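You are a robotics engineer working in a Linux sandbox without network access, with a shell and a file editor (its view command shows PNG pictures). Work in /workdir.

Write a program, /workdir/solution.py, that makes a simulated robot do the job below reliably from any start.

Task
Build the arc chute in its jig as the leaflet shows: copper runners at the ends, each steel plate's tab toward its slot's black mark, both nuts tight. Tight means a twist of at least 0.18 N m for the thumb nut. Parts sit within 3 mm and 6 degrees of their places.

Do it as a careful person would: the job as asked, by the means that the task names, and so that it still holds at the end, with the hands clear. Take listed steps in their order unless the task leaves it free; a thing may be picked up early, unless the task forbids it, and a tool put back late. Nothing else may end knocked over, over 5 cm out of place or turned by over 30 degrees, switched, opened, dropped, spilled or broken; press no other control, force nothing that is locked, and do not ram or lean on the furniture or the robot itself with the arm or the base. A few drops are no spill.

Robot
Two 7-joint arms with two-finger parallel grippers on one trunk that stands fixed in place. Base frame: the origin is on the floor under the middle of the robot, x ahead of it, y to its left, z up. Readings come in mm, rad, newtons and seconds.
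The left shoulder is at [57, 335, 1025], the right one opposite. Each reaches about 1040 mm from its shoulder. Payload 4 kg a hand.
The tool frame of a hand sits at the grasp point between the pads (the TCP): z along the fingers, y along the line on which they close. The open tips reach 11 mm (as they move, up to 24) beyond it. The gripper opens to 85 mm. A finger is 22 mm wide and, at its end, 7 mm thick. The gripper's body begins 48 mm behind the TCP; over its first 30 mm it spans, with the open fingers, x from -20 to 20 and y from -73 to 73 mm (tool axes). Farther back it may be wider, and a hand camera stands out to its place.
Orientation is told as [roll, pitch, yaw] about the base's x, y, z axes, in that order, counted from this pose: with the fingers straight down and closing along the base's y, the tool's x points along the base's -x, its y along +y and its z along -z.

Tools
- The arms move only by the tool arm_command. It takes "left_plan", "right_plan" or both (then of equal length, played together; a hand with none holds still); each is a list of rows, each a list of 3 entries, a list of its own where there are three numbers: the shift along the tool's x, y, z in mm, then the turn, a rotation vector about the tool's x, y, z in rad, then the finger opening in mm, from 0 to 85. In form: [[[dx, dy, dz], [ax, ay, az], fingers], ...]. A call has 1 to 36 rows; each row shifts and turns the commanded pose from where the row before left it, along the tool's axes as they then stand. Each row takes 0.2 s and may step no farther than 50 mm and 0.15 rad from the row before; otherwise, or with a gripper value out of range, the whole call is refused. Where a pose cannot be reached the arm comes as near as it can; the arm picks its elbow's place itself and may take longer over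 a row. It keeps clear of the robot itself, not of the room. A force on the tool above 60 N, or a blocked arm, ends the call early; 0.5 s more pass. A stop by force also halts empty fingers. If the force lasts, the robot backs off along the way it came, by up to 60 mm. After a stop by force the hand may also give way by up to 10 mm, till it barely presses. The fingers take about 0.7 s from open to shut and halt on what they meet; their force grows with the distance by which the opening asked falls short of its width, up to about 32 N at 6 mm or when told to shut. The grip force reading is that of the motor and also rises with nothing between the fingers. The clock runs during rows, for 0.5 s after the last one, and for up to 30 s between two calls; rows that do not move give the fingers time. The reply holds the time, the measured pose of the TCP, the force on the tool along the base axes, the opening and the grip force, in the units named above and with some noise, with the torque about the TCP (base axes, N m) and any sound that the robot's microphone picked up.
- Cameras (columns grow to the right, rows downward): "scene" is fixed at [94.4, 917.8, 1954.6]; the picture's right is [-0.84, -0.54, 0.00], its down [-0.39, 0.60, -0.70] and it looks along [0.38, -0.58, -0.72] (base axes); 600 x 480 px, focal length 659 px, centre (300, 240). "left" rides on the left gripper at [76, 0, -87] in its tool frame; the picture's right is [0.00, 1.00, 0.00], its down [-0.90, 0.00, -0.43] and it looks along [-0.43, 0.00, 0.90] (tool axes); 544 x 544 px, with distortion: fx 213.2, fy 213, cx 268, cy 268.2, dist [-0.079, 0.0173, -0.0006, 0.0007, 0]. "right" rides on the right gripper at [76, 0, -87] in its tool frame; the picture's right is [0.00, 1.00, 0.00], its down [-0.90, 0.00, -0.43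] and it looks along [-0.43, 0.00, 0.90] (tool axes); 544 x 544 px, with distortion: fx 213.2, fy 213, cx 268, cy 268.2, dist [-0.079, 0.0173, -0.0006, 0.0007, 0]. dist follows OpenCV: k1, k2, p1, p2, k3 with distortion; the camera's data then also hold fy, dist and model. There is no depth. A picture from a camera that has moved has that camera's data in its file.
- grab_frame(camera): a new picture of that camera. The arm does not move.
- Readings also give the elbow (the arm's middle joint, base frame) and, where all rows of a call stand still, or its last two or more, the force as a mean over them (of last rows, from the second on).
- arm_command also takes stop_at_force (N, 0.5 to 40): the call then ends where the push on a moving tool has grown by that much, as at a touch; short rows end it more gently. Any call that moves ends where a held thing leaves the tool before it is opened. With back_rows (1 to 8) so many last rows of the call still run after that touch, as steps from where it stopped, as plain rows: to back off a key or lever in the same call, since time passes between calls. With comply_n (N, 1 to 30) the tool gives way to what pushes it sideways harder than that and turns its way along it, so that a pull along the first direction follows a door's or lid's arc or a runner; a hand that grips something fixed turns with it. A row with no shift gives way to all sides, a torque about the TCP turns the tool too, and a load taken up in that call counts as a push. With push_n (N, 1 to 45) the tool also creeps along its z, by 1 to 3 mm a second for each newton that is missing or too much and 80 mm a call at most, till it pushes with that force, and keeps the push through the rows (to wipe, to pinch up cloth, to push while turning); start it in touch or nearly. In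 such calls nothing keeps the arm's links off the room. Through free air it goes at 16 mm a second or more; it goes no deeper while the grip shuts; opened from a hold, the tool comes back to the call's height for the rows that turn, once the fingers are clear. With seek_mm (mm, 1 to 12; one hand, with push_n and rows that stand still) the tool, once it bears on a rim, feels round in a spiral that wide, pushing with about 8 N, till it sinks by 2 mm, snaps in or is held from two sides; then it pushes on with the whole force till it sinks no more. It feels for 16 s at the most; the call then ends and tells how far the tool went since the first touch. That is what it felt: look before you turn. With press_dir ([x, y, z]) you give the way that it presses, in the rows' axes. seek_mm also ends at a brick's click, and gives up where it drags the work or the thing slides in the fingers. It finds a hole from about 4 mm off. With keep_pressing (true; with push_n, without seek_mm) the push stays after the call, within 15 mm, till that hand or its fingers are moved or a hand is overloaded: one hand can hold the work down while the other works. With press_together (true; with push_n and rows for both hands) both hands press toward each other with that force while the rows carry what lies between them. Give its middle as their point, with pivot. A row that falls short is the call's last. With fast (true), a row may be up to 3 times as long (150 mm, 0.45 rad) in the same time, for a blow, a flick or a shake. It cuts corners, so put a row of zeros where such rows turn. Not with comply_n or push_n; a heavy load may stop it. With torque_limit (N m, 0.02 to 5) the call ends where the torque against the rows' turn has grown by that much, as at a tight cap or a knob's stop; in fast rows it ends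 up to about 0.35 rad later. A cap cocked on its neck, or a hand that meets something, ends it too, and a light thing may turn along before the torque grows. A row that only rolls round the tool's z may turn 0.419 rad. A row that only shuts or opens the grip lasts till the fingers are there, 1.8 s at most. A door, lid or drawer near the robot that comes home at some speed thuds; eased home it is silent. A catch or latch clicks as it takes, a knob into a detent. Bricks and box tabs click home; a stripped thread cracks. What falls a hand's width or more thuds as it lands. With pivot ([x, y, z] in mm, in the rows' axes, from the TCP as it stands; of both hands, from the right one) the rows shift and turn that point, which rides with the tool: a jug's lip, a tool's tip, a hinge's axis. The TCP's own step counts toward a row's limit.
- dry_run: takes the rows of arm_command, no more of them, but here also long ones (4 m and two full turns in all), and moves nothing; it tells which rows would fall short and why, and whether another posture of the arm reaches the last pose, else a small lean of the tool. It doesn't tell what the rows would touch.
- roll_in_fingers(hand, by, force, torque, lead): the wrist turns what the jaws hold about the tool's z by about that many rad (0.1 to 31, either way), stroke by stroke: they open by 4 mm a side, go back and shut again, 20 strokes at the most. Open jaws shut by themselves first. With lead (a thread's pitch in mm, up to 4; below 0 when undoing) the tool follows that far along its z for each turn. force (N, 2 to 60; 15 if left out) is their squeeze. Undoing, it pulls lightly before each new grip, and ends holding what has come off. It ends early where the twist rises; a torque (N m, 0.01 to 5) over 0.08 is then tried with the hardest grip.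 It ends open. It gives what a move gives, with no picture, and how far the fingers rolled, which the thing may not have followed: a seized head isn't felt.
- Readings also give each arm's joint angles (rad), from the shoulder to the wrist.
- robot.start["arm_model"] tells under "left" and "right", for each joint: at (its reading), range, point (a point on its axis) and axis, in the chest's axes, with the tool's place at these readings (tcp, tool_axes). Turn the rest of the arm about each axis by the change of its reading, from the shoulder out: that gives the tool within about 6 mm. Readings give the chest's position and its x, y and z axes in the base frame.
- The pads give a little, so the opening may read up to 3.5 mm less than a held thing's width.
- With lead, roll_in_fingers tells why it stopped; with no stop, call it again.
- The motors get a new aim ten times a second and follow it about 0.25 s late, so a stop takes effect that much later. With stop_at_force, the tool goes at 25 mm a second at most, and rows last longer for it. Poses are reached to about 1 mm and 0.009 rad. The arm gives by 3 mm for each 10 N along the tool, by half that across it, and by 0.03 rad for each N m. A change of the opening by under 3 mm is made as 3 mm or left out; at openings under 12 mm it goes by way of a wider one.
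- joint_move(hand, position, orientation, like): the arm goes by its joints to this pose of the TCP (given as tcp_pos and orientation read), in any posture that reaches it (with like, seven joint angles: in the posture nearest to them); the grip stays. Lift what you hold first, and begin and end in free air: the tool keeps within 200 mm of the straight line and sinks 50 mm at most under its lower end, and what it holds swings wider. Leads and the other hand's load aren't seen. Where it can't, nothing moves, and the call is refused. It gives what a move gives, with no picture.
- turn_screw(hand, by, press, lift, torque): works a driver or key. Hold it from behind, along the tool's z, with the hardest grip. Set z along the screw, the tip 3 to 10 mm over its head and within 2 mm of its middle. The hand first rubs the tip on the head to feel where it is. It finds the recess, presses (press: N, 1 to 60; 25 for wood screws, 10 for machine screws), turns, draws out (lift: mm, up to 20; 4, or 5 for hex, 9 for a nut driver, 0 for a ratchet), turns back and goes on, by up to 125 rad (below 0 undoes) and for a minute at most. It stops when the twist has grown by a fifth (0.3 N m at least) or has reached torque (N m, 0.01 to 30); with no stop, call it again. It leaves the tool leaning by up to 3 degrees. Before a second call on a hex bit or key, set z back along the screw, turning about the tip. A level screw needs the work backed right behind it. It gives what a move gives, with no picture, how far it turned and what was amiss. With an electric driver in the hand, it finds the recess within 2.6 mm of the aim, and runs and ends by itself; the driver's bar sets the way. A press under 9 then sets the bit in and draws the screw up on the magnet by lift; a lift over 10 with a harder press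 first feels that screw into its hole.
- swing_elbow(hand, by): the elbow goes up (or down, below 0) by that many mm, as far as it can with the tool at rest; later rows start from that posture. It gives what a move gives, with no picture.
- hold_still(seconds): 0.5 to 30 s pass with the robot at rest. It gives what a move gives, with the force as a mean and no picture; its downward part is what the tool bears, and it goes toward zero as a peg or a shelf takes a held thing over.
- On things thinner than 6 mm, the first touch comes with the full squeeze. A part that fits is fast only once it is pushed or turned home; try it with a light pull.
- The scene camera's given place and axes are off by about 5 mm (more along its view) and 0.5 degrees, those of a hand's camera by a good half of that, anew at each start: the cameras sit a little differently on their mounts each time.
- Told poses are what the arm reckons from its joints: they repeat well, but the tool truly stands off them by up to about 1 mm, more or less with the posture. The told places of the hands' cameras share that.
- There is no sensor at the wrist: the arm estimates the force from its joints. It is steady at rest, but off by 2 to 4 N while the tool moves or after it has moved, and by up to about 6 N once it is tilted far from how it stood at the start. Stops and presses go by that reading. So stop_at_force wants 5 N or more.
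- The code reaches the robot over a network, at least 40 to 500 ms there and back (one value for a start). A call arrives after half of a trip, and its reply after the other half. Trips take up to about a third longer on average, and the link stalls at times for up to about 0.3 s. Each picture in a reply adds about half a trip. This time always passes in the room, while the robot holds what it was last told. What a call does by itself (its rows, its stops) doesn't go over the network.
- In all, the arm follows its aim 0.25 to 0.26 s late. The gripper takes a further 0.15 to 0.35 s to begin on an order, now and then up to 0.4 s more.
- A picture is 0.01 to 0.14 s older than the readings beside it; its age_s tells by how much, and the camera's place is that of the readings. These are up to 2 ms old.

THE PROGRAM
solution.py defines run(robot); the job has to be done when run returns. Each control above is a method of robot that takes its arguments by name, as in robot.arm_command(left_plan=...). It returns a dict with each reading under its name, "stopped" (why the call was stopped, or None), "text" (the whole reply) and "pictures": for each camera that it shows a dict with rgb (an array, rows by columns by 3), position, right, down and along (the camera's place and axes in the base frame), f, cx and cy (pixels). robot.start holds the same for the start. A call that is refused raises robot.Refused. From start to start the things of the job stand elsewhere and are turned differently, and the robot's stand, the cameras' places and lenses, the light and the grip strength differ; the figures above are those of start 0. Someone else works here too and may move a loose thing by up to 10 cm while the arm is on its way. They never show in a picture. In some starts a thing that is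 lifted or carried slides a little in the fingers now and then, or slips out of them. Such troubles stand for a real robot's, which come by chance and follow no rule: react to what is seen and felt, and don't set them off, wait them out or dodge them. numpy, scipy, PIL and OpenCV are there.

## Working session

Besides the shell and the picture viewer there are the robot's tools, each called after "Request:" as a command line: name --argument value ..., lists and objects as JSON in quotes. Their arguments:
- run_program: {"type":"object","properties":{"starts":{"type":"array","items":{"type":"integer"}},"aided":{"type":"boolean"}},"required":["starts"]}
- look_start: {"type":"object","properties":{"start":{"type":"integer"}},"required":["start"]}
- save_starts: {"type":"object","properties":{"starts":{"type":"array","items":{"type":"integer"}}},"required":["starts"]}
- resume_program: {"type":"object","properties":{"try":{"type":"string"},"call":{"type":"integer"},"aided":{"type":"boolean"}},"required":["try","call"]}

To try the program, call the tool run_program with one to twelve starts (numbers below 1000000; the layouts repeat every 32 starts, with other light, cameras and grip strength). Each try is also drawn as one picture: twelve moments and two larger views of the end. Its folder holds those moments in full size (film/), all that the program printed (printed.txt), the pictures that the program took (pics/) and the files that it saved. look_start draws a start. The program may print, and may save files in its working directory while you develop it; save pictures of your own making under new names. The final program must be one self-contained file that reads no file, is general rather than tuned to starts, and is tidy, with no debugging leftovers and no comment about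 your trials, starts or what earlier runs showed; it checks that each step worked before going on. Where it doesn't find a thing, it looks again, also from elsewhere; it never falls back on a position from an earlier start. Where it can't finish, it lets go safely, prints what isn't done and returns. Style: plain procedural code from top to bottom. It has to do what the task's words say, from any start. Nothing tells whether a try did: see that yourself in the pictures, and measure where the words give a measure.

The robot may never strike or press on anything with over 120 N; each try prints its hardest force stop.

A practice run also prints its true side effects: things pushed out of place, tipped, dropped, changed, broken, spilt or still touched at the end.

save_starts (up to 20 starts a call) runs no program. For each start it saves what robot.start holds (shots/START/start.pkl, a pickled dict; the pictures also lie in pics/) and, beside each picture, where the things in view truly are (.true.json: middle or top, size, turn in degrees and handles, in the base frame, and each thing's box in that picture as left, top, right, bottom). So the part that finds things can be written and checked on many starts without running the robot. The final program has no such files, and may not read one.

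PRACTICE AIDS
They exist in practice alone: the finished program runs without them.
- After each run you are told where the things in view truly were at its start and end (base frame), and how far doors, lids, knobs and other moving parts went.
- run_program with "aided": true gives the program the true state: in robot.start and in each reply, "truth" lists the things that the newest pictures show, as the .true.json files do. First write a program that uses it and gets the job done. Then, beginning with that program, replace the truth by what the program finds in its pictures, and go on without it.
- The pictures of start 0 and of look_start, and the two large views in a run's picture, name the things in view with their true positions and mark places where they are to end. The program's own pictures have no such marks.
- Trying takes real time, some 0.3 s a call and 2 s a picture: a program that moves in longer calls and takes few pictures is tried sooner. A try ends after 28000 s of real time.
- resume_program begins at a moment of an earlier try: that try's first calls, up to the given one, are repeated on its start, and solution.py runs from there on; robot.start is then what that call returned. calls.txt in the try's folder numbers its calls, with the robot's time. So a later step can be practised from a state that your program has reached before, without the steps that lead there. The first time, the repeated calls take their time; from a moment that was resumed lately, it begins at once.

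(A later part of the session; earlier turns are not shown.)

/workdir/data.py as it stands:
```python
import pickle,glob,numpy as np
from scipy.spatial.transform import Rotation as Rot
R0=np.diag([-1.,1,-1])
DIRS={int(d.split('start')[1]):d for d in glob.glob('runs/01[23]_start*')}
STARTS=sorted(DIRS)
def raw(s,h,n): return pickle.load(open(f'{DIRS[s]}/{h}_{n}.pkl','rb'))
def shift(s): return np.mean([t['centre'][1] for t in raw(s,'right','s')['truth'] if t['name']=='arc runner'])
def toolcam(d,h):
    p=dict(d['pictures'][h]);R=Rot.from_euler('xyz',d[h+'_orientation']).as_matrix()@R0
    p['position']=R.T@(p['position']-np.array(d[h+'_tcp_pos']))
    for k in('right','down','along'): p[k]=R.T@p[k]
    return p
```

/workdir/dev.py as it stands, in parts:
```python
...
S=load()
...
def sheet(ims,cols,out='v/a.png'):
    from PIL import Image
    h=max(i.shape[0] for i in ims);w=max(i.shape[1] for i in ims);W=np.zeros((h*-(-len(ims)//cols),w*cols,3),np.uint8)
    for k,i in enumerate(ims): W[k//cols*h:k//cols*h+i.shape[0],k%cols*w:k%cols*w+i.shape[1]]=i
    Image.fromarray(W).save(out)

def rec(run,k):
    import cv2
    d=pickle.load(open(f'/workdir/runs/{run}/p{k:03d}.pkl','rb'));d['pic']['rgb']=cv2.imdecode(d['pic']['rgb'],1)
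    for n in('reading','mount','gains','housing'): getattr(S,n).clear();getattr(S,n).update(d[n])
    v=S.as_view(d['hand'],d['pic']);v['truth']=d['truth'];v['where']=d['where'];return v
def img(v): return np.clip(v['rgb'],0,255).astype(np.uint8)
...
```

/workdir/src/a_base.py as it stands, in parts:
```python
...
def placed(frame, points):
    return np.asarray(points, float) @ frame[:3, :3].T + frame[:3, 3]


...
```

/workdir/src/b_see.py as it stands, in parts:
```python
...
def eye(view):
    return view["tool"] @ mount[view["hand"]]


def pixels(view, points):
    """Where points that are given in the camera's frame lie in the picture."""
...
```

```bash
cd /workdir; python3 rep.py 017 s
```

```text
== 017_start1 ['327', 't754'] 
   # refine rack [-1.25 -0.35 -0.05] 0.51
   34 t86 r insert_plate>travel <710.5 5.5 962.8 | -0.0 -30.1 179.7> w 0.0 STOP the held thing left the tool; the commanded pose
   253 t594 r stack>thread>travel <633.5 -251.2 906.2 | 90.5 -35.2 -179.8> w 0.0 STOP the held thing left the tool; the commande
   327 # UNFINISHED the left arm fell short of its aim
== 017_start2 ['23', 't66'] 
   # refine rack [2.24 -0.57 -0.40] 0.50
   23 # Traceback (most recent call last):
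   23 ValueError: matmul: Input operand 0 does not have enough dimensions (has 0, gufunc core with signature (n?,k),(k,m?)->(n?,m?) requires 1)
== 017_start5 ['23', 't66'] 
   # refine rack [-3.80 -0.89 0.01] 0.46
   23 # Traceback (most recent call last):
   23 ValueError: matmul: Input operand 0 does not have enough dimensions (has 0, gufunc core with signature (n?,k),(k,m?)->(n?,m?) requires 1)
== 017_start8 ['630', 't1622'] -.01 .00 -.08 .07 .12 .31 .21 .00 .10 .00 .32 -.14 .02 .00 .01 .06 -.11 .00 .08 .00
   236 thread slid [-3.08 2.21 -1.50] 0.62
   239 t597 l stack>thread <725.7 5.4 910.9 | -90.1 -33.5 -180.0> w 56.1 STOP the force on the tool changed by as much as was as
   240 thread slid [5.27 -2.55 3.31] 0.48
   243 t604 l stack>thread <725.7 10.2 910.6 | -89.5 -36.5 179.7> w 56.1 STOP the force on the tool changed by as much as was as
   244 thread slid [-3.51 1.66 -0.52] 0.61
   247 t612 l stack>thread <725.8 6.7 909.9 | -89.5 -36.4 179.7> w 56.1 STOP the force on the tool changed by as much as was ask
   # entered hood 1.20 <725.1 -0.4 867.8 | -89.9 -0.1 -0.2>
   251 t618 l stack>thread <727.3 4.5 910.9 | -89.8 -35.5 -179.9> w 56.1 STOP the force on the tool changed by as much as was as
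   # entered hood 1.2j <726.8 -0.6 869.6 | -90.0 -0.6 0.2>
   # entered hood -1.20 <724.9 1.8 855.4 | -90.0 0.3 0.0>
   275 t674 r stack>thread <724.8 -6.7 888.0 | 90.5 -33.2 179.6> w 52.1 STOP the force on the tool changed by as much as was ask
== 017_start9 ['610', 't1485'] -.02 -.07 -.01 .00 .14 .01 -.01 .01 .09 .00 -.02 .00 .02 .00 .02 .00 -.14 .00 -.25 .00
== 017_start12 ['612', 't1535'] -.02 -.11 -.01 .02 .21 .00 -.05 .02 -.05 .01 .08 -.02 -.20 -.15 -.04 .04 -.01 .04 .07 .06
   229 thread slid [2.45 -2.31 -0.01] 0.59
   232 t567 l stack>thread <726.2 -40.3 910.1 | -90.0 -35.0 180.0> w 56.1 STOP the force on the tool changed by as much as was a
   233 thread slid [0.52 3.25 2.38] 0.60
== 017_start17 ['225', 't530'] 
   60 t149 l insert_plate>travel <589.6 59.1 963.1 | -97.0 30.2 -179.9> w 0.0 STOP the held thing left the tool; the commanded p
   101 t250 l insert_plate <706.6 -85.6 873.3 | -179.9 30.7 -179.9> w 2.4 STOP the force on the tool changed by as much as was a
   102 t251 l insert_plate>travel <706.1 -87.3 961.9 | -179.9 30.8 -179.8> w 0.0 STOP the held thing left the tool; the commande
   138 insert_plate slid [-1.86 -2.78 -3.26] 0.87
   150 # stand [-0.11 -0.34 4.10]
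   154 insert_plate slid [4.64 -0.77 0.07] 0.81
   177 insert_plate slid [-0.24 -2.23 -3.41] 0.89
   202 t485 r insert_plate <728.7 -95.8 854.6 | -0.1 -29.3 -179.9> w 2.4 STOP the force on the tool changed by as much as was as
   213 t508 r insert_plate <727.9 -76.4 860.2 | -0.3 -30.2 -179.8> w 2.4 STOP the force on the tool changed by as much as was as
   217 t515 r insert_plate <728.4 -76.0 860.5 | -0.3 -30.2 -179.8> w 2.4 STOP the force on the tool changed by as much as was as
   221 t523 r insert_plate <728.2 -76.5 860.3 | -0.4 -30.1 -179.6> w 2.4 STOP the force on the tool changed by as much as was as
   225 t530 r insert_plate <728.3 -76.8 860.5 | -0.1 -30.0 179.9> w 2.4 STOP the force on the tool changed by as much as was ask
   225 # UNFINISHED a plate would not enter its slot
== 017_start19 ['600', 't1445'] .05 .00 -.09 -.01 -.03 -.22 .20 .01 .12 .02 .06 .00 .02 .00 .19 .01 .05 .01 .18 .04
   198 t459 r take_plate <753.8 -302.6 842.4 | -0.5 -30.3 179.9> w 12.0 STOP the force on the tool changed by as much as was ask
== 017_start20 ['651', 't1600'] .04 -.31 .00 .00 -.11 .07 -.07 .00 -.07 -.07 .03 .00 -.04 .00 -.15 -.01 .02 -.01 -.09 .00
   36 t96 r insert_plate <706.7 -66.6 860.7 | -0.2 -30.1 179.9> w 2.5 STOP the force on the tool changed by as much as was asked
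   40 t104 r insert_plate <706.3 -67.0 861.1 | 0.1 -29.7 179.4> w 2.5 STOP the force on the tool changed by as much as was asked
   65 t161 l turn_plate>travel <675.0 208.4 963.6 | -69.2 -30.0 179.9> w 0.0 STOP the held thing left the tool; the commanded po
   118 insert_plate slid [-1.37 -6.89 -8.05] 0.90
   130 # stand [-0.46 0.02 2.29]
   135 insert_plate slid [4.20 -0.76 -0.14] 0.89
   275 thread slid [-0.04 0.76 0.29] 0.32
   293 thread slid [-0.11 0.10 7.90] 0.71
   # entered nut 1.20 <728.0 83.3 868.0 | -20.3 0.1 -0.0>
   305 thread slid [0.04 -0.19 0.00] 0.58
   # entered nut 1.2j <727.1 84.8 867.8 | -20.9 -0.2 0.4>
   309 thread slid [-0.00 -0.11 -0.02] 0.58
   # entered nut -1.20 <725.4 83.1 867.3 | -20.5 0.1 -0.1>
   313 thread slid [0.01 -0.10 -0.04] 0.58
   # entered nut (-0-1.2j) <726.0 83.0 867.4 | -20.5 -0.2 0.0>
   317 thread slid [0.02 -0.07 -0.04] 0.55
   # entered nut (2+2j) <729.3 84.5 867.3 | -20.4 -0.5 -0.0>
   # entered nut (2-2j) <727.4 80.9 867.6 | -20.8 0.3 0.3>
   # entered nut (-2-2j) <724.4 82.7 859.3 | -20.3 -0.1 0.1>
== 017_start26 ['381', 't878'] 
   # plan grille <820.0 -92.5 740.0 | -87.0 0.0 0.0> 60.94 hand right, turn 160, lean 40, offset 0, width 75.60130041250753, direct False
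   263 t645 r stack>take <816.3 -102.7 799.9 | 73.1 -40.1 -179.2> w 76.4 STOP the force on the tool changed by as much as was as
   # plan grille <817.5 -90.0 740.0 | -87.0 0.0 0.0> 68.42 hand right, turn 160, lean 40, offset 25, width 75.60130041250753, direct False
   # plan grille <820.0 -90.0 740.0 | 87.0 0.0 0.0> 59.12 hand right, turn -10, lean 45, offset -25, width 74.74308384118794, direct False
   287 t706 r stack>take>lay_down <541.0 -34.8 764.9 | 89.8 -44.9 -179.6> w 56.6 STOP the force on the tool changed by as much a
   301 thread slid [-2.49 3.66 0.12] 0.57
   304 t744 l stack>thread <726.8 5.2 890.5 | -90.5 -35.3 -179.9> w 56.2 STOP the force on the tool changed by as much as was as
   305 thread slid [0.50 -0.13 0.41] 0.56
   308 t750 l stack>thread <726.8 5.8 890.2 | -90.4 -35.5 -180.0> w 56.2 STOP the force on the tool changed by as much as was as
   309 thread slid [0.35 -0.17 0.38] 0.57
   312 t756 l stack>thread <726.5 5.3 890.5 | -90.3 -35.8 -180.0> w 56.2 STOP the force on the tool changed by as much as was as
   # entered grille 1.20 <725.5 -0.9 870.7 | -90.1 0.3 -0.0>
   313 thread slid [-0.95 0.33 -0.30] 0.56
   316 t763 l stack>thread <727.8 5.8 890.2 | -90.2 -35.9 179.9> w 56.2 STOP the force on the tool changed by as much as was ask
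   # entered grille 1.2j <726.8 0.4 870.7 | -90.0 -0.1 -0.0>
   317 thread slid [0.15 -0.04 0.17] 0.56
   320 t769 l stack>thread <726.7 6.5 890.1 | -90.2 -36.0 179.9> w 56.2 STOP the force on the tool changed by as much as was ask
   # entered grille -1.20 <725.7 1.0 870.6 | -90.1 -0.0 -0.1>
   321 thread slid [4.25 -7.48 -1.09] 0.48
   # entered grille (-0-1.2j) <723.9 -0.9 854.7 | -90.1 -0.1 0.2>
   344 thread slid [0.38 1.13 5.86] 0.71
   348 thread slid [0.44 4.01 12.85] 0.76
   # entered nut 1.20 <726.5 82.6 871.5 | -20.5 -0.3 -0.3>
   352 thread slid [0.49 -1.32 -13.76] 0.61
   # entered nut 1.2j <725.4 83.4 869.2 | -20.8 -0.1 -0.0>
   # entered nut -1.20 <723.5 83.3 867.6 | -20.5 -0.0 -0.1>
   # entered nut (-0-1.2j) <725.0 81.8 868.1 | -20.5 -0.4 -0.2>
   365 thread slid [0.15 -0.97 -15.87] 0.68
   # entered nut (2+2j) <729.3 84.4 867.6 | -20.6 -0.3 0.2>
   369 thread slid [0.09 0.41 7.91] 0.64
   # entered nut (2-2j) <726.4 79.6 867.6 | -20.7 -0.0 -0.2>
   # entered nut (-2-2j) <722.7 82.3 866.8 | -20.6 -0.0 0.3>
   # entered nut (-2+2j) <724.1 85.1 867.1 | -20.7 0.1 -0.2>
   381 # UNFINISHED the nut would not go over the studs
== 017_start29 ['610', 't1469'] .06 -.23 .03 .09 .42 .03 .16 .33 .07 .31 .03 -.21 .10 -.13 .08 .18 -.04 .04 -.09 .02
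   # refine rack [-1.30 2.22 0.02] 0.51
   29 t79 r take_plate <730.7 -342.9 826.1 | 0.2 -30.1 180.0> w 12.0 STOP the force on the tool changed by as much as was asked;
   165 t405 r insert_plate>travel <734.2 -123.7 963.1 | 0.1 -29.9 179.7> w 0.0 STOP the held thing left the tool; the commanded 
   191 insert_plate slid [-0.48 -1.56 -4.24] 0.92
   212 t502 r take_plate <754.4 -322.2 855.1 | 0.1 -30.1 179.9> w 0.0 STOP the held thing left the tool; the commanded pose is n
   231 thread slid [-1.01 -5.54 -1.68] 0.45
   269 thread slid [2.19 -2.65 -0.01] 0.52
== 017_start30 ['260', 't576'] 
   # refine rack [-6.21 -0.19 0.07] 0.51
   30 t75 r take_plate <730.4 -343.3 825.1 | 0.4 -30.4 180.0> w 12.0 STOP the force on the tool changed by as much as was asked;
   45 insert_plate slid [0.55 -3.15 4.04] 0.84
   120 t286 l turn_plate>travel <688.4 257.2 963.2 | -35.8 -29.8 -179.7> w 0.0 STOP the held thing left the tool; the commanded 
   133 t314 l take_plate <755.3 323.4 856.0 | -0.2 -30.2 -179.9> w 0.0 STOP the held thing left the tool; the commanded pose is 
   241 thread slid [1.76 -3.82 2.12] 0.88
   260 t576 l stack>thread>travel <551.1 1.9 906.4 | -82.0 -34.9 -179.8> w 45.2 STOP the held thing left the tool; the commanded
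   260 # UNFINISHED the left arm was stopped on its way: stopped in row 5 (left hand): the held thing left the tool; the commanded pose is now the measured one
```

```bash
cd /workdir; cat > t1.py <<'E'
from dev import *
import cv2,re
ims=[]
for s in (1,17,20,29,30):
    L=open(f'runs/017_start{s}/log.txt').read()
    for m in re.finditer(r'LOST <(\S+) (\S+).*?PIC p(\d+)',L,re.S):
        k=int(m.group(3));y=float(m.group(2));x=float(m.group(1))
        for j in (k,k+1,k+2 if y>0 else k+3):
            v=rec(f'017_start{s}',j);c=S.pixels(v,S.placed(np.linalg.inv(S.eye(v)),[x,y,750]));r=110 if j==k else 75
            a,b=[int(np.clip(q-r,0,544-2*r)) for q in c]
            ims.append(cv2.resize(img(v)[b:b+2*r,a:a+2*r],(330,330),interpolation=cv2.INTER_CUBIC))
sheet(ims,6)
E
python3 t1.py
```

```text
(no output)
```

View /workdir/v/a.png

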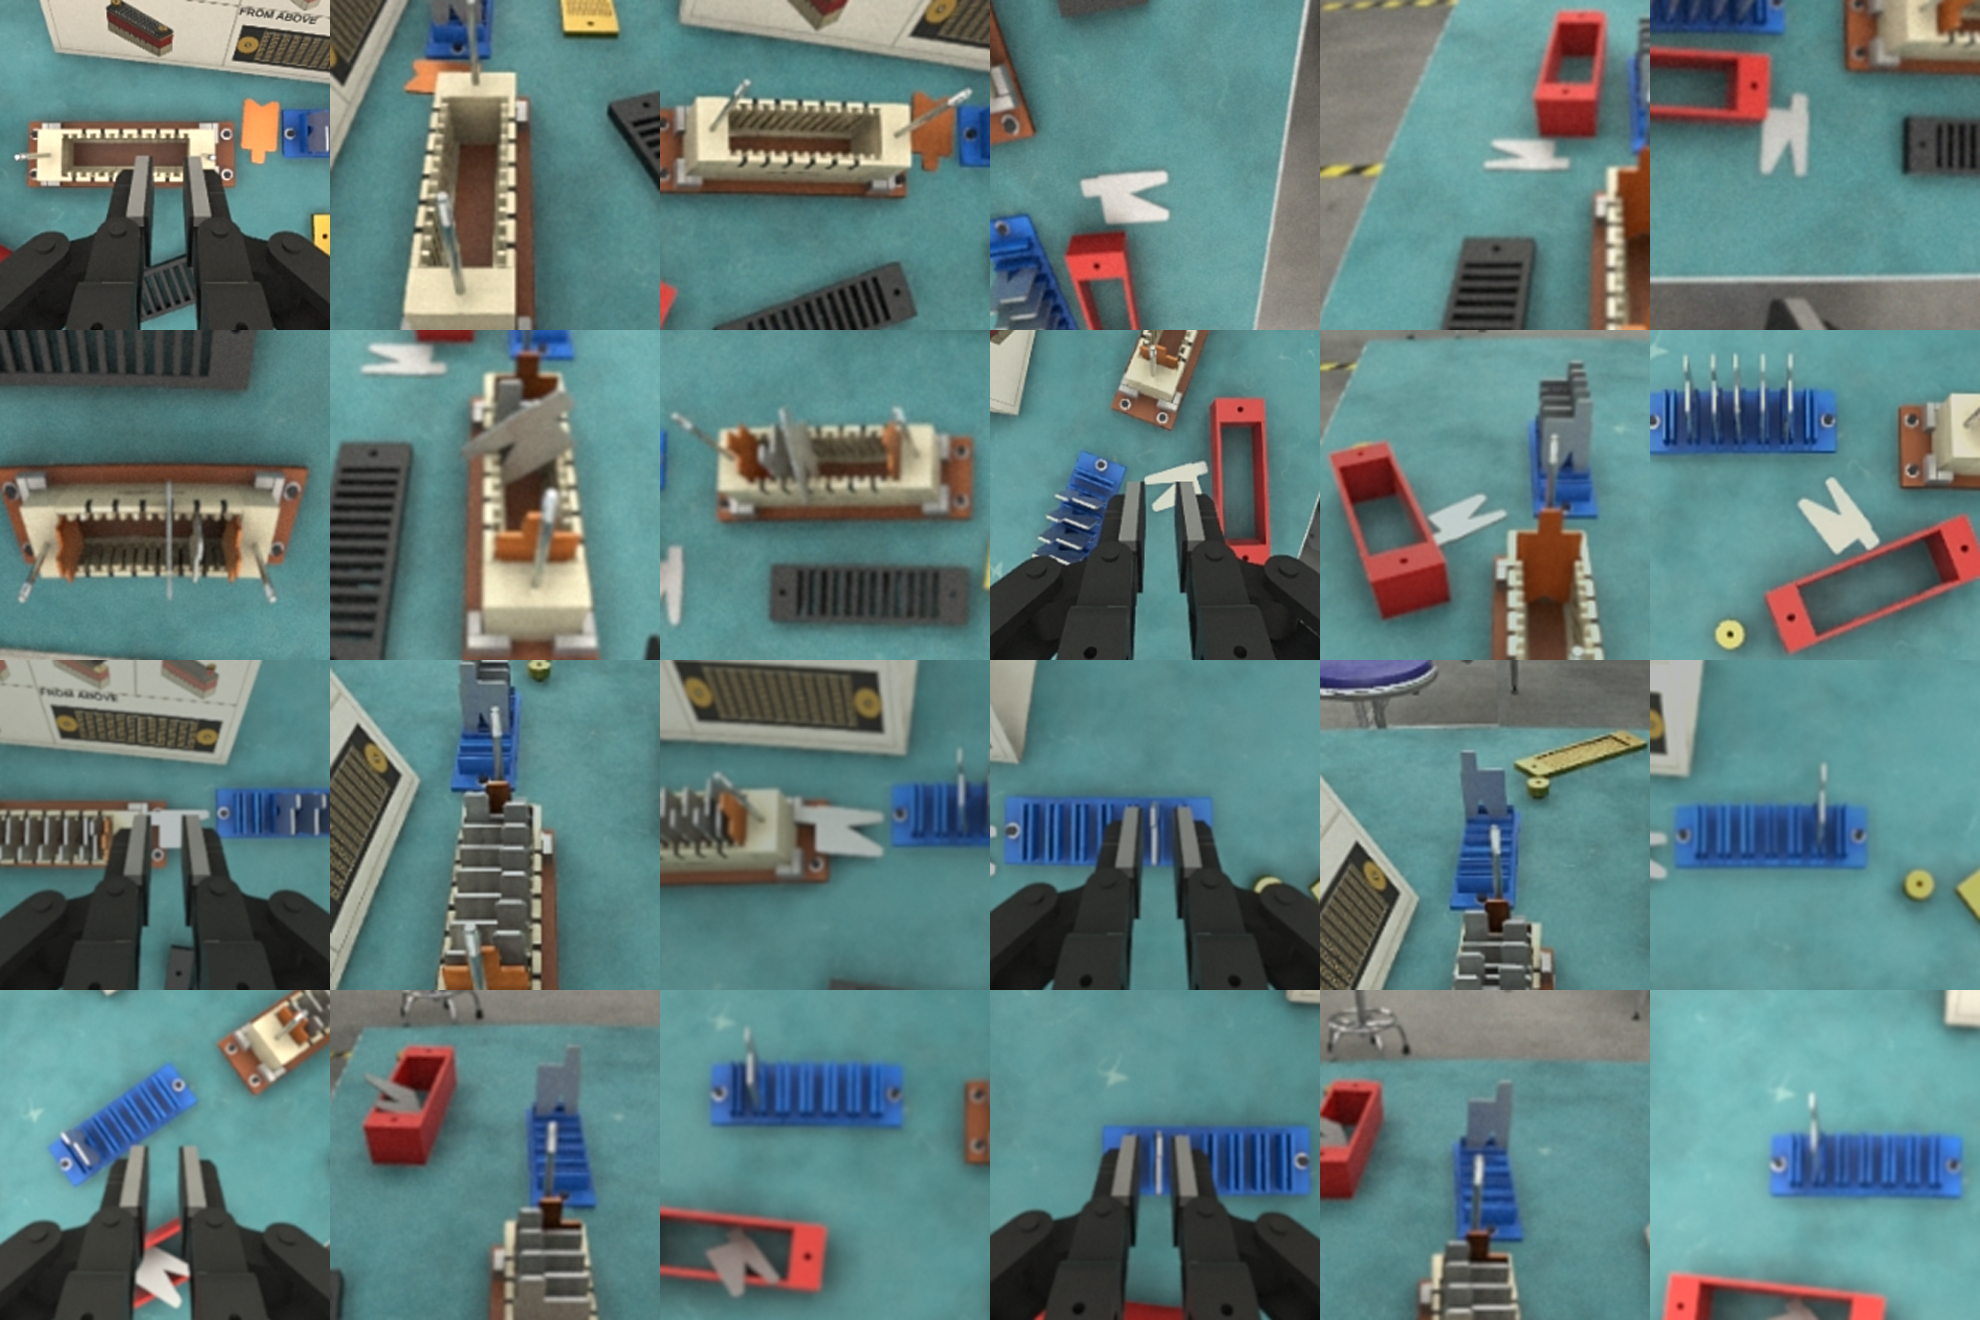

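```bash
cd /workdir; ls; cat build.sh; wc -l src/*; cat src/a_base.py src/b_see.py
```

```text
build.sh
cam.py
data.py
dev.py
g.py
kin.py
lib0.py
lib1.py
ortho.py
pics
pk.py
rep.py
runs
sheet.py
shots
solution.py
src
start0
t1.py
truth.pkl
v
#!/bin/bash
cd /workdir
if [ "$1" = final ]; then cat src/[a-y]_*.py | grep -v '#dev' > solution.py; else cat src/[a-z]_*.py > solution.py; fi
python3 -c "import solution"; wc -l solution.py
   93 src/a_base.py
  142 src/b_see.py
  166 src/c_find.py
  136 src/d_move.py
  111 src/e_plates.py
  200 src/f_stack.py
   44 src/y_run.py
   37 src/z_dev.py
  929 total
"""Builds the arc chute in its jig: runners, plates, hood, filter, grille and thumb nuts.

Lengths are in mm and angles in degrees unless a name says otherwise. A pose is a 4 x 4 matrix.
"""
import itertools

import cv2
import numpy as np
from numpy.linalg import inv, norm
from scipy.ndimage import distance_transform_edt, map_coordinates
from scipy.optimize import least_squares
from scipy.spatial.transform import Rotation

SIDE = {"left": 1, "right": -1}
OTHER = {"left": "right", "right": "left"}

BENCH = 740.0
# Heights over the bench.
HOUSING_TOP, SLOT_FLOOR, STUD_TIP, RACK_FLOOR = 53.0, 12.0, 127.0, 5.0
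# Places along the housing and along a rack, from their middles.
STUD = 83.0
SLOTS = np.arange(-65.0, 66, 10)
RACK_SLOTS = np.arange(-66.0, 67, 22)
# Extents in a thing's own frame, whose origin is the middle of its underside.
SIZE = {"hood": (192, 56, 39), "filter": (192, 52, 8), "grille": (192, 56, 12), "nut": (27, 27, 16),
        "jig": (84, 260, 53), "rack": (59, 184, 83), "leaflet": (193, 420, 265)}
CARRY = BENCH + STUD_TIP + 14  # nothing that travels comes lower than this
REACH = 718.0                  # from the shoulder to the wrist

reading = {}  # the robot's latest readings
aim = {}      # hand: its commanded pose
opening = {}  # hand: its commanded opening
mount = {}    # hand: its camera's pose in the tool frame
gains = {}    # hand: its camera's white balance
housing = {}  # hand: the housing's pose as that arm reckons it
things = {}   # kind: the poses of the things of that kind that lie on the bench


class Unfinished(Exception):
    """A step of the job could not be done."""


class Lost(Exception):
    """The fingers are empty though they should hold a part."""


# ---------------------------------------------------------------- poses

def pose(x=0.0, y=0.0, z=0.0, yaw=0.0, pitch=0.0, roll=0.0):
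    result = np.eye(4)
    result[:3, :3] = Rotation.from_euler("ZYX", [yaw, pitch, roll], degrees=True).as_matrix()
    result[:3, 3] = x, y, z
    return result


def placed(frame, points):
    return np.asarray(points, float) @ frame[:3, :3].T + frame[:3, 3]


def heading(frame):
    return np.degrees(np.arctan2(frame[1, 0], frame[0, 0]))


def wrapped(angle, period=360):
    return (angle + period / 2) % period - period / 2


def leaning(x, y, z, azimuth, lean):
    """A tool pose with the camera toward azimuth and the fingers leaning that way."""
    return pose(x, y, z, azimuth, -lean, 180)


def raised(frame, height):
    return pose(z=height) @ frame


def between(start, end, share):
    turn = Rotation.from_matrix(start[:3, :3].T @ end[:3, :3]).as_rotvec()
    result = start + share * (end - start)
    result[:3, :3] = start[:3, :3] @ Rotation.from_rotvec(share * turn).as_matrix()
    return result


def tool(hand):
    roll, pitch, yaw = np.degrees(reading[hand + "_orientation"])
    return pose(*reading[hand + "_tcp_pos"], yaw, pitch, roll) @ pose(pitch=180)


def tip_reach(width):
    """How far the finger tips stand beyond the TCP at this opening."""
    return 24 - 13 * (57.15 - np.sqrt(57.15 ** 2 - (width / 2 - 4.9) ** 2)) / 14.1


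# ---------------------------------------------------------------- pictures

def as_view(hand, picture):
    """A white-balanced picture together with the pose and the opening of its hand."""
    rgb = picture["rgb"].astype(np.float32)
    if hand not in mount:
        told = np.eye(4)
        told[:3] = np.column_stack([picture[key] for key in ("right", "down", "along", "position")])
        mount[hand] = inv(tool(hand)) @ told
        red, green, blue = np.moveaxis(rgb, 2, 0)
        bench = (red < 0.78 * green) & (abs(blue - green) < 0.2 * green) & (green > 50)
        gains[hand] = np.float32([95, 150, 150]) / np.median(rgb[bench], axis=0)
    return dict(picture, rgb=rgb * gains[hand], hand=hand, tool=tool(hand), width=reading[hand + "_width"])


def look(robot, hand):
    return as_view(hand, robot.grab_frame(camera=hand)["pictures"][hand])


def eye(view):
    return view["tool"] @ mount[view["hand"]]


def pixels(view, points):
    """Where points that are given in the camera's frame lie in the picture."""
    depth = np.maximum(points[..., 2], 1.0)
    x, y = np.clip(points[..., 0] / depth, -3, 3), np.clip(points[..., 1] / depth, -3, 3)
    k1, k2, p1, p2, k3 = view["dist"]
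    r = x * x + y * y
    bulge = 1 + r * (k1 + r * (k2 + r * k3))
    return np.stack([view["cx"] + view["f"] * (x * bulge + 2 * p1 * x * y + p2 * (r + 2 * x * x)),
                     view["cy"] + view["fy"] * (y * bulge + 2 * p2 * x * y + p1 * (r + 2 * y * y))], axis=-1)


def sampled(image, at):
    flat = at.reshape(-1, 2)[:, ::-1].T
    layers = [map_coordinates(image[..., k], flat, order=1, mode="nearest") for k in range(image.shape[2])]
    return np.stack(layers, axis=-1).reshape(*at.shape[:-1], -1)


def colour_at(view, points):
    return sampled(view["rgb"], pixels(view, placed(inv(eye(view)), points)))


def in_sight(view, points):
    """Which points (camera frame) lie in the picture and are not hidden by the hand's own gripper."""
    at = pixels(view, points)
    framed = np.all((at > 3) & (at < np.array(view["rgb"].shape[1::-1]) - 4), axis=-1)
    camera = mount[view["hand"]]
    ray = points @ camera[:3, :3].T
    share = (11 - camera[0, 3]) / np.minimum(ray[..., 0], -1e-6)
    aside = abs(camera[1, 3] + share * ray[..., 1])
    ahead = camera[2, 3] + share * ray[..., 2] - tip_reach(view["width"])
    half = view["width"] / 2
    finger = (aside > 0.72 * half - 1) & (ahead < np.where(aside < half + 15, 3, -36))
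    return framed & ~((share < 1.001) & (finger | (ahead < -70)))


def kinds(rgb):
    """Sorts colours into those of the things on the bench."""
    green = rgb[..., 1] + 1
    warm, cool = rgb[..., 0] / green, rgb[..., 2] / green
    grey = (warm > 0.82) & (warm < 1.22) & (cool > 0.76) & (cool < 1.2)
    brass = (warm > 0.85) & (warm < 1.55) & (cool < 0.7)
    return {"bench": (warm > 0.4) & (warm < 0.78) & (cool > 0.84) & (cool < 1.16) & (green > 45),
            "hood": (warm > 1.85) & (cool > 0.72), "filter": brass, "nut": brass, "grille": grey & (green < 100),
            "rack": (cool > 1.3) & (warm < 0.85), "leaflet": grey & (green > 135),
            "jig": (warm > 0.9) & (warm < 2.1) & (cool < 0.95)}


# ---------------------------------------------------------------- fitting outlines

def outline(lines, tint=None, step=3.0):
    """Points along the edges of a model, with their directions.

    With a tint, the side to the left of each line, as the camera sees it, has more of that colour.
    """
    points, directions = [], []
    for line in lines:
        for start, end in zip(np.asarray(line, float), np.asarray(line, float)[1:]):
            count = max(1, round(norm(end - start) / step))
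            points += [start + (end - start) * (k + 0.5) / count for k in range(count)]
            directions += [(end - start) / norm(end - start)] * count
    return np.array(points), np.array(directions), tint


def ring(x, y, z, radius, sense=1):
    return [(x + radius * np.cos(a), y + radius * np.sin(a), z) for a in np.linspace(0, 2 * np.pi * sense, 17)]


def rectangle(half_x, half_y, z):
    return [(half_x * i, half_y * j, z) for i, j in ((1, -1), (1, 1), (-1, 1), (-1, -1), (1, -1))]


def edge_steps(view, frame, edges, offsets):
    """How sharply the colour steps across each edge point, at these offsets in pixels."""
    points, directions, tint = edges
    at = pixels(view, placed(frame, points))
    along = pixels(view, placed(frame, points + directions)) - at
    across = along[:, ::-1] * [1, -1] / norm(along, axis=1, keepdims=True)
    probes = at[:, None] + offsets[:, None] * across[:, None]
    step = sampled(view["rgb"], probes + across[:, None]) - sampled(view["rgb"], probes - across[:, None])
    return at, across, norm(step, axis=2) if tint is None else step @ np.array(tint) / norm(tint)


def fit(sights, start, spread, reaches, masked=True):
    """Adjusts parameters until the model's edges lie on those of the pictures.

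    sights(parameters) lists (view, the model's pose in that camera's frame, edges). The parameters
    stay near start, by spread. Returns them with the share of the edges that were found.
    """
    start = values = np.array(start, float)
    share = 0.0
    for reach in reaches:
        offsets = np.arange(-reach, reach + 0.1, 0.25)
        hits, wanted = [], 0
        for view, frame, edges in sights(values):
            at, across, steps = edge_steps(view, frame, edges, offsets)
            best = np.argmax(steps * (1 - 0.4 * (offsets / reach) ** 2), axis=1)
            near = np.clip(best[:, None] + np.arange(-5, 6), 0, len(offsets) - 1)
            crest = np.take_along_axis(steps, near, axis=1)
            peak = crest.max(axis=1)
            crest = np.maximum(crest - 0.7 * peak[:, None], 0) + 1e-9
            found = at + across * ((crest * offsets[near]).sum(axis=1) / crest.sum(axis=1))[:, None]
            seen = in_sight(view, placed(frame, edges[0])) | (not masked)
            inside = (best > 0) & (best < len(offsets) - 1)
            hits.append((found, across, seen * inside * np.clip((peak - 6) / 25, 0, 1)))
            wanted += seen.sum()

        def misses(trial):
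            return np.concatenate([((pixels(view, placed(frame, edges[0])) - found) * across).sum(axis=1)
                                   for (view, frame, edges), (found, across, _) in zip(sights(trial), hits)])

        trust = np.concatenate([hit[2] for hit in hits])
        for tolerance in (reach, reach / 3, 0.5):
            weight = trust / (1 + (misses(values) / tolerance) ** 2)
            values = least_squares(lambda trial: np.r_[misses(trial) * weight, (trial - start) / spread],
                                   values, method="lm", max_nfev=3 * len(values) + 3).x
        share = np.sum((trust > 0.2) & (abs(misses(values)) < 1)) / max(wanted, 1)
    return values, share
```

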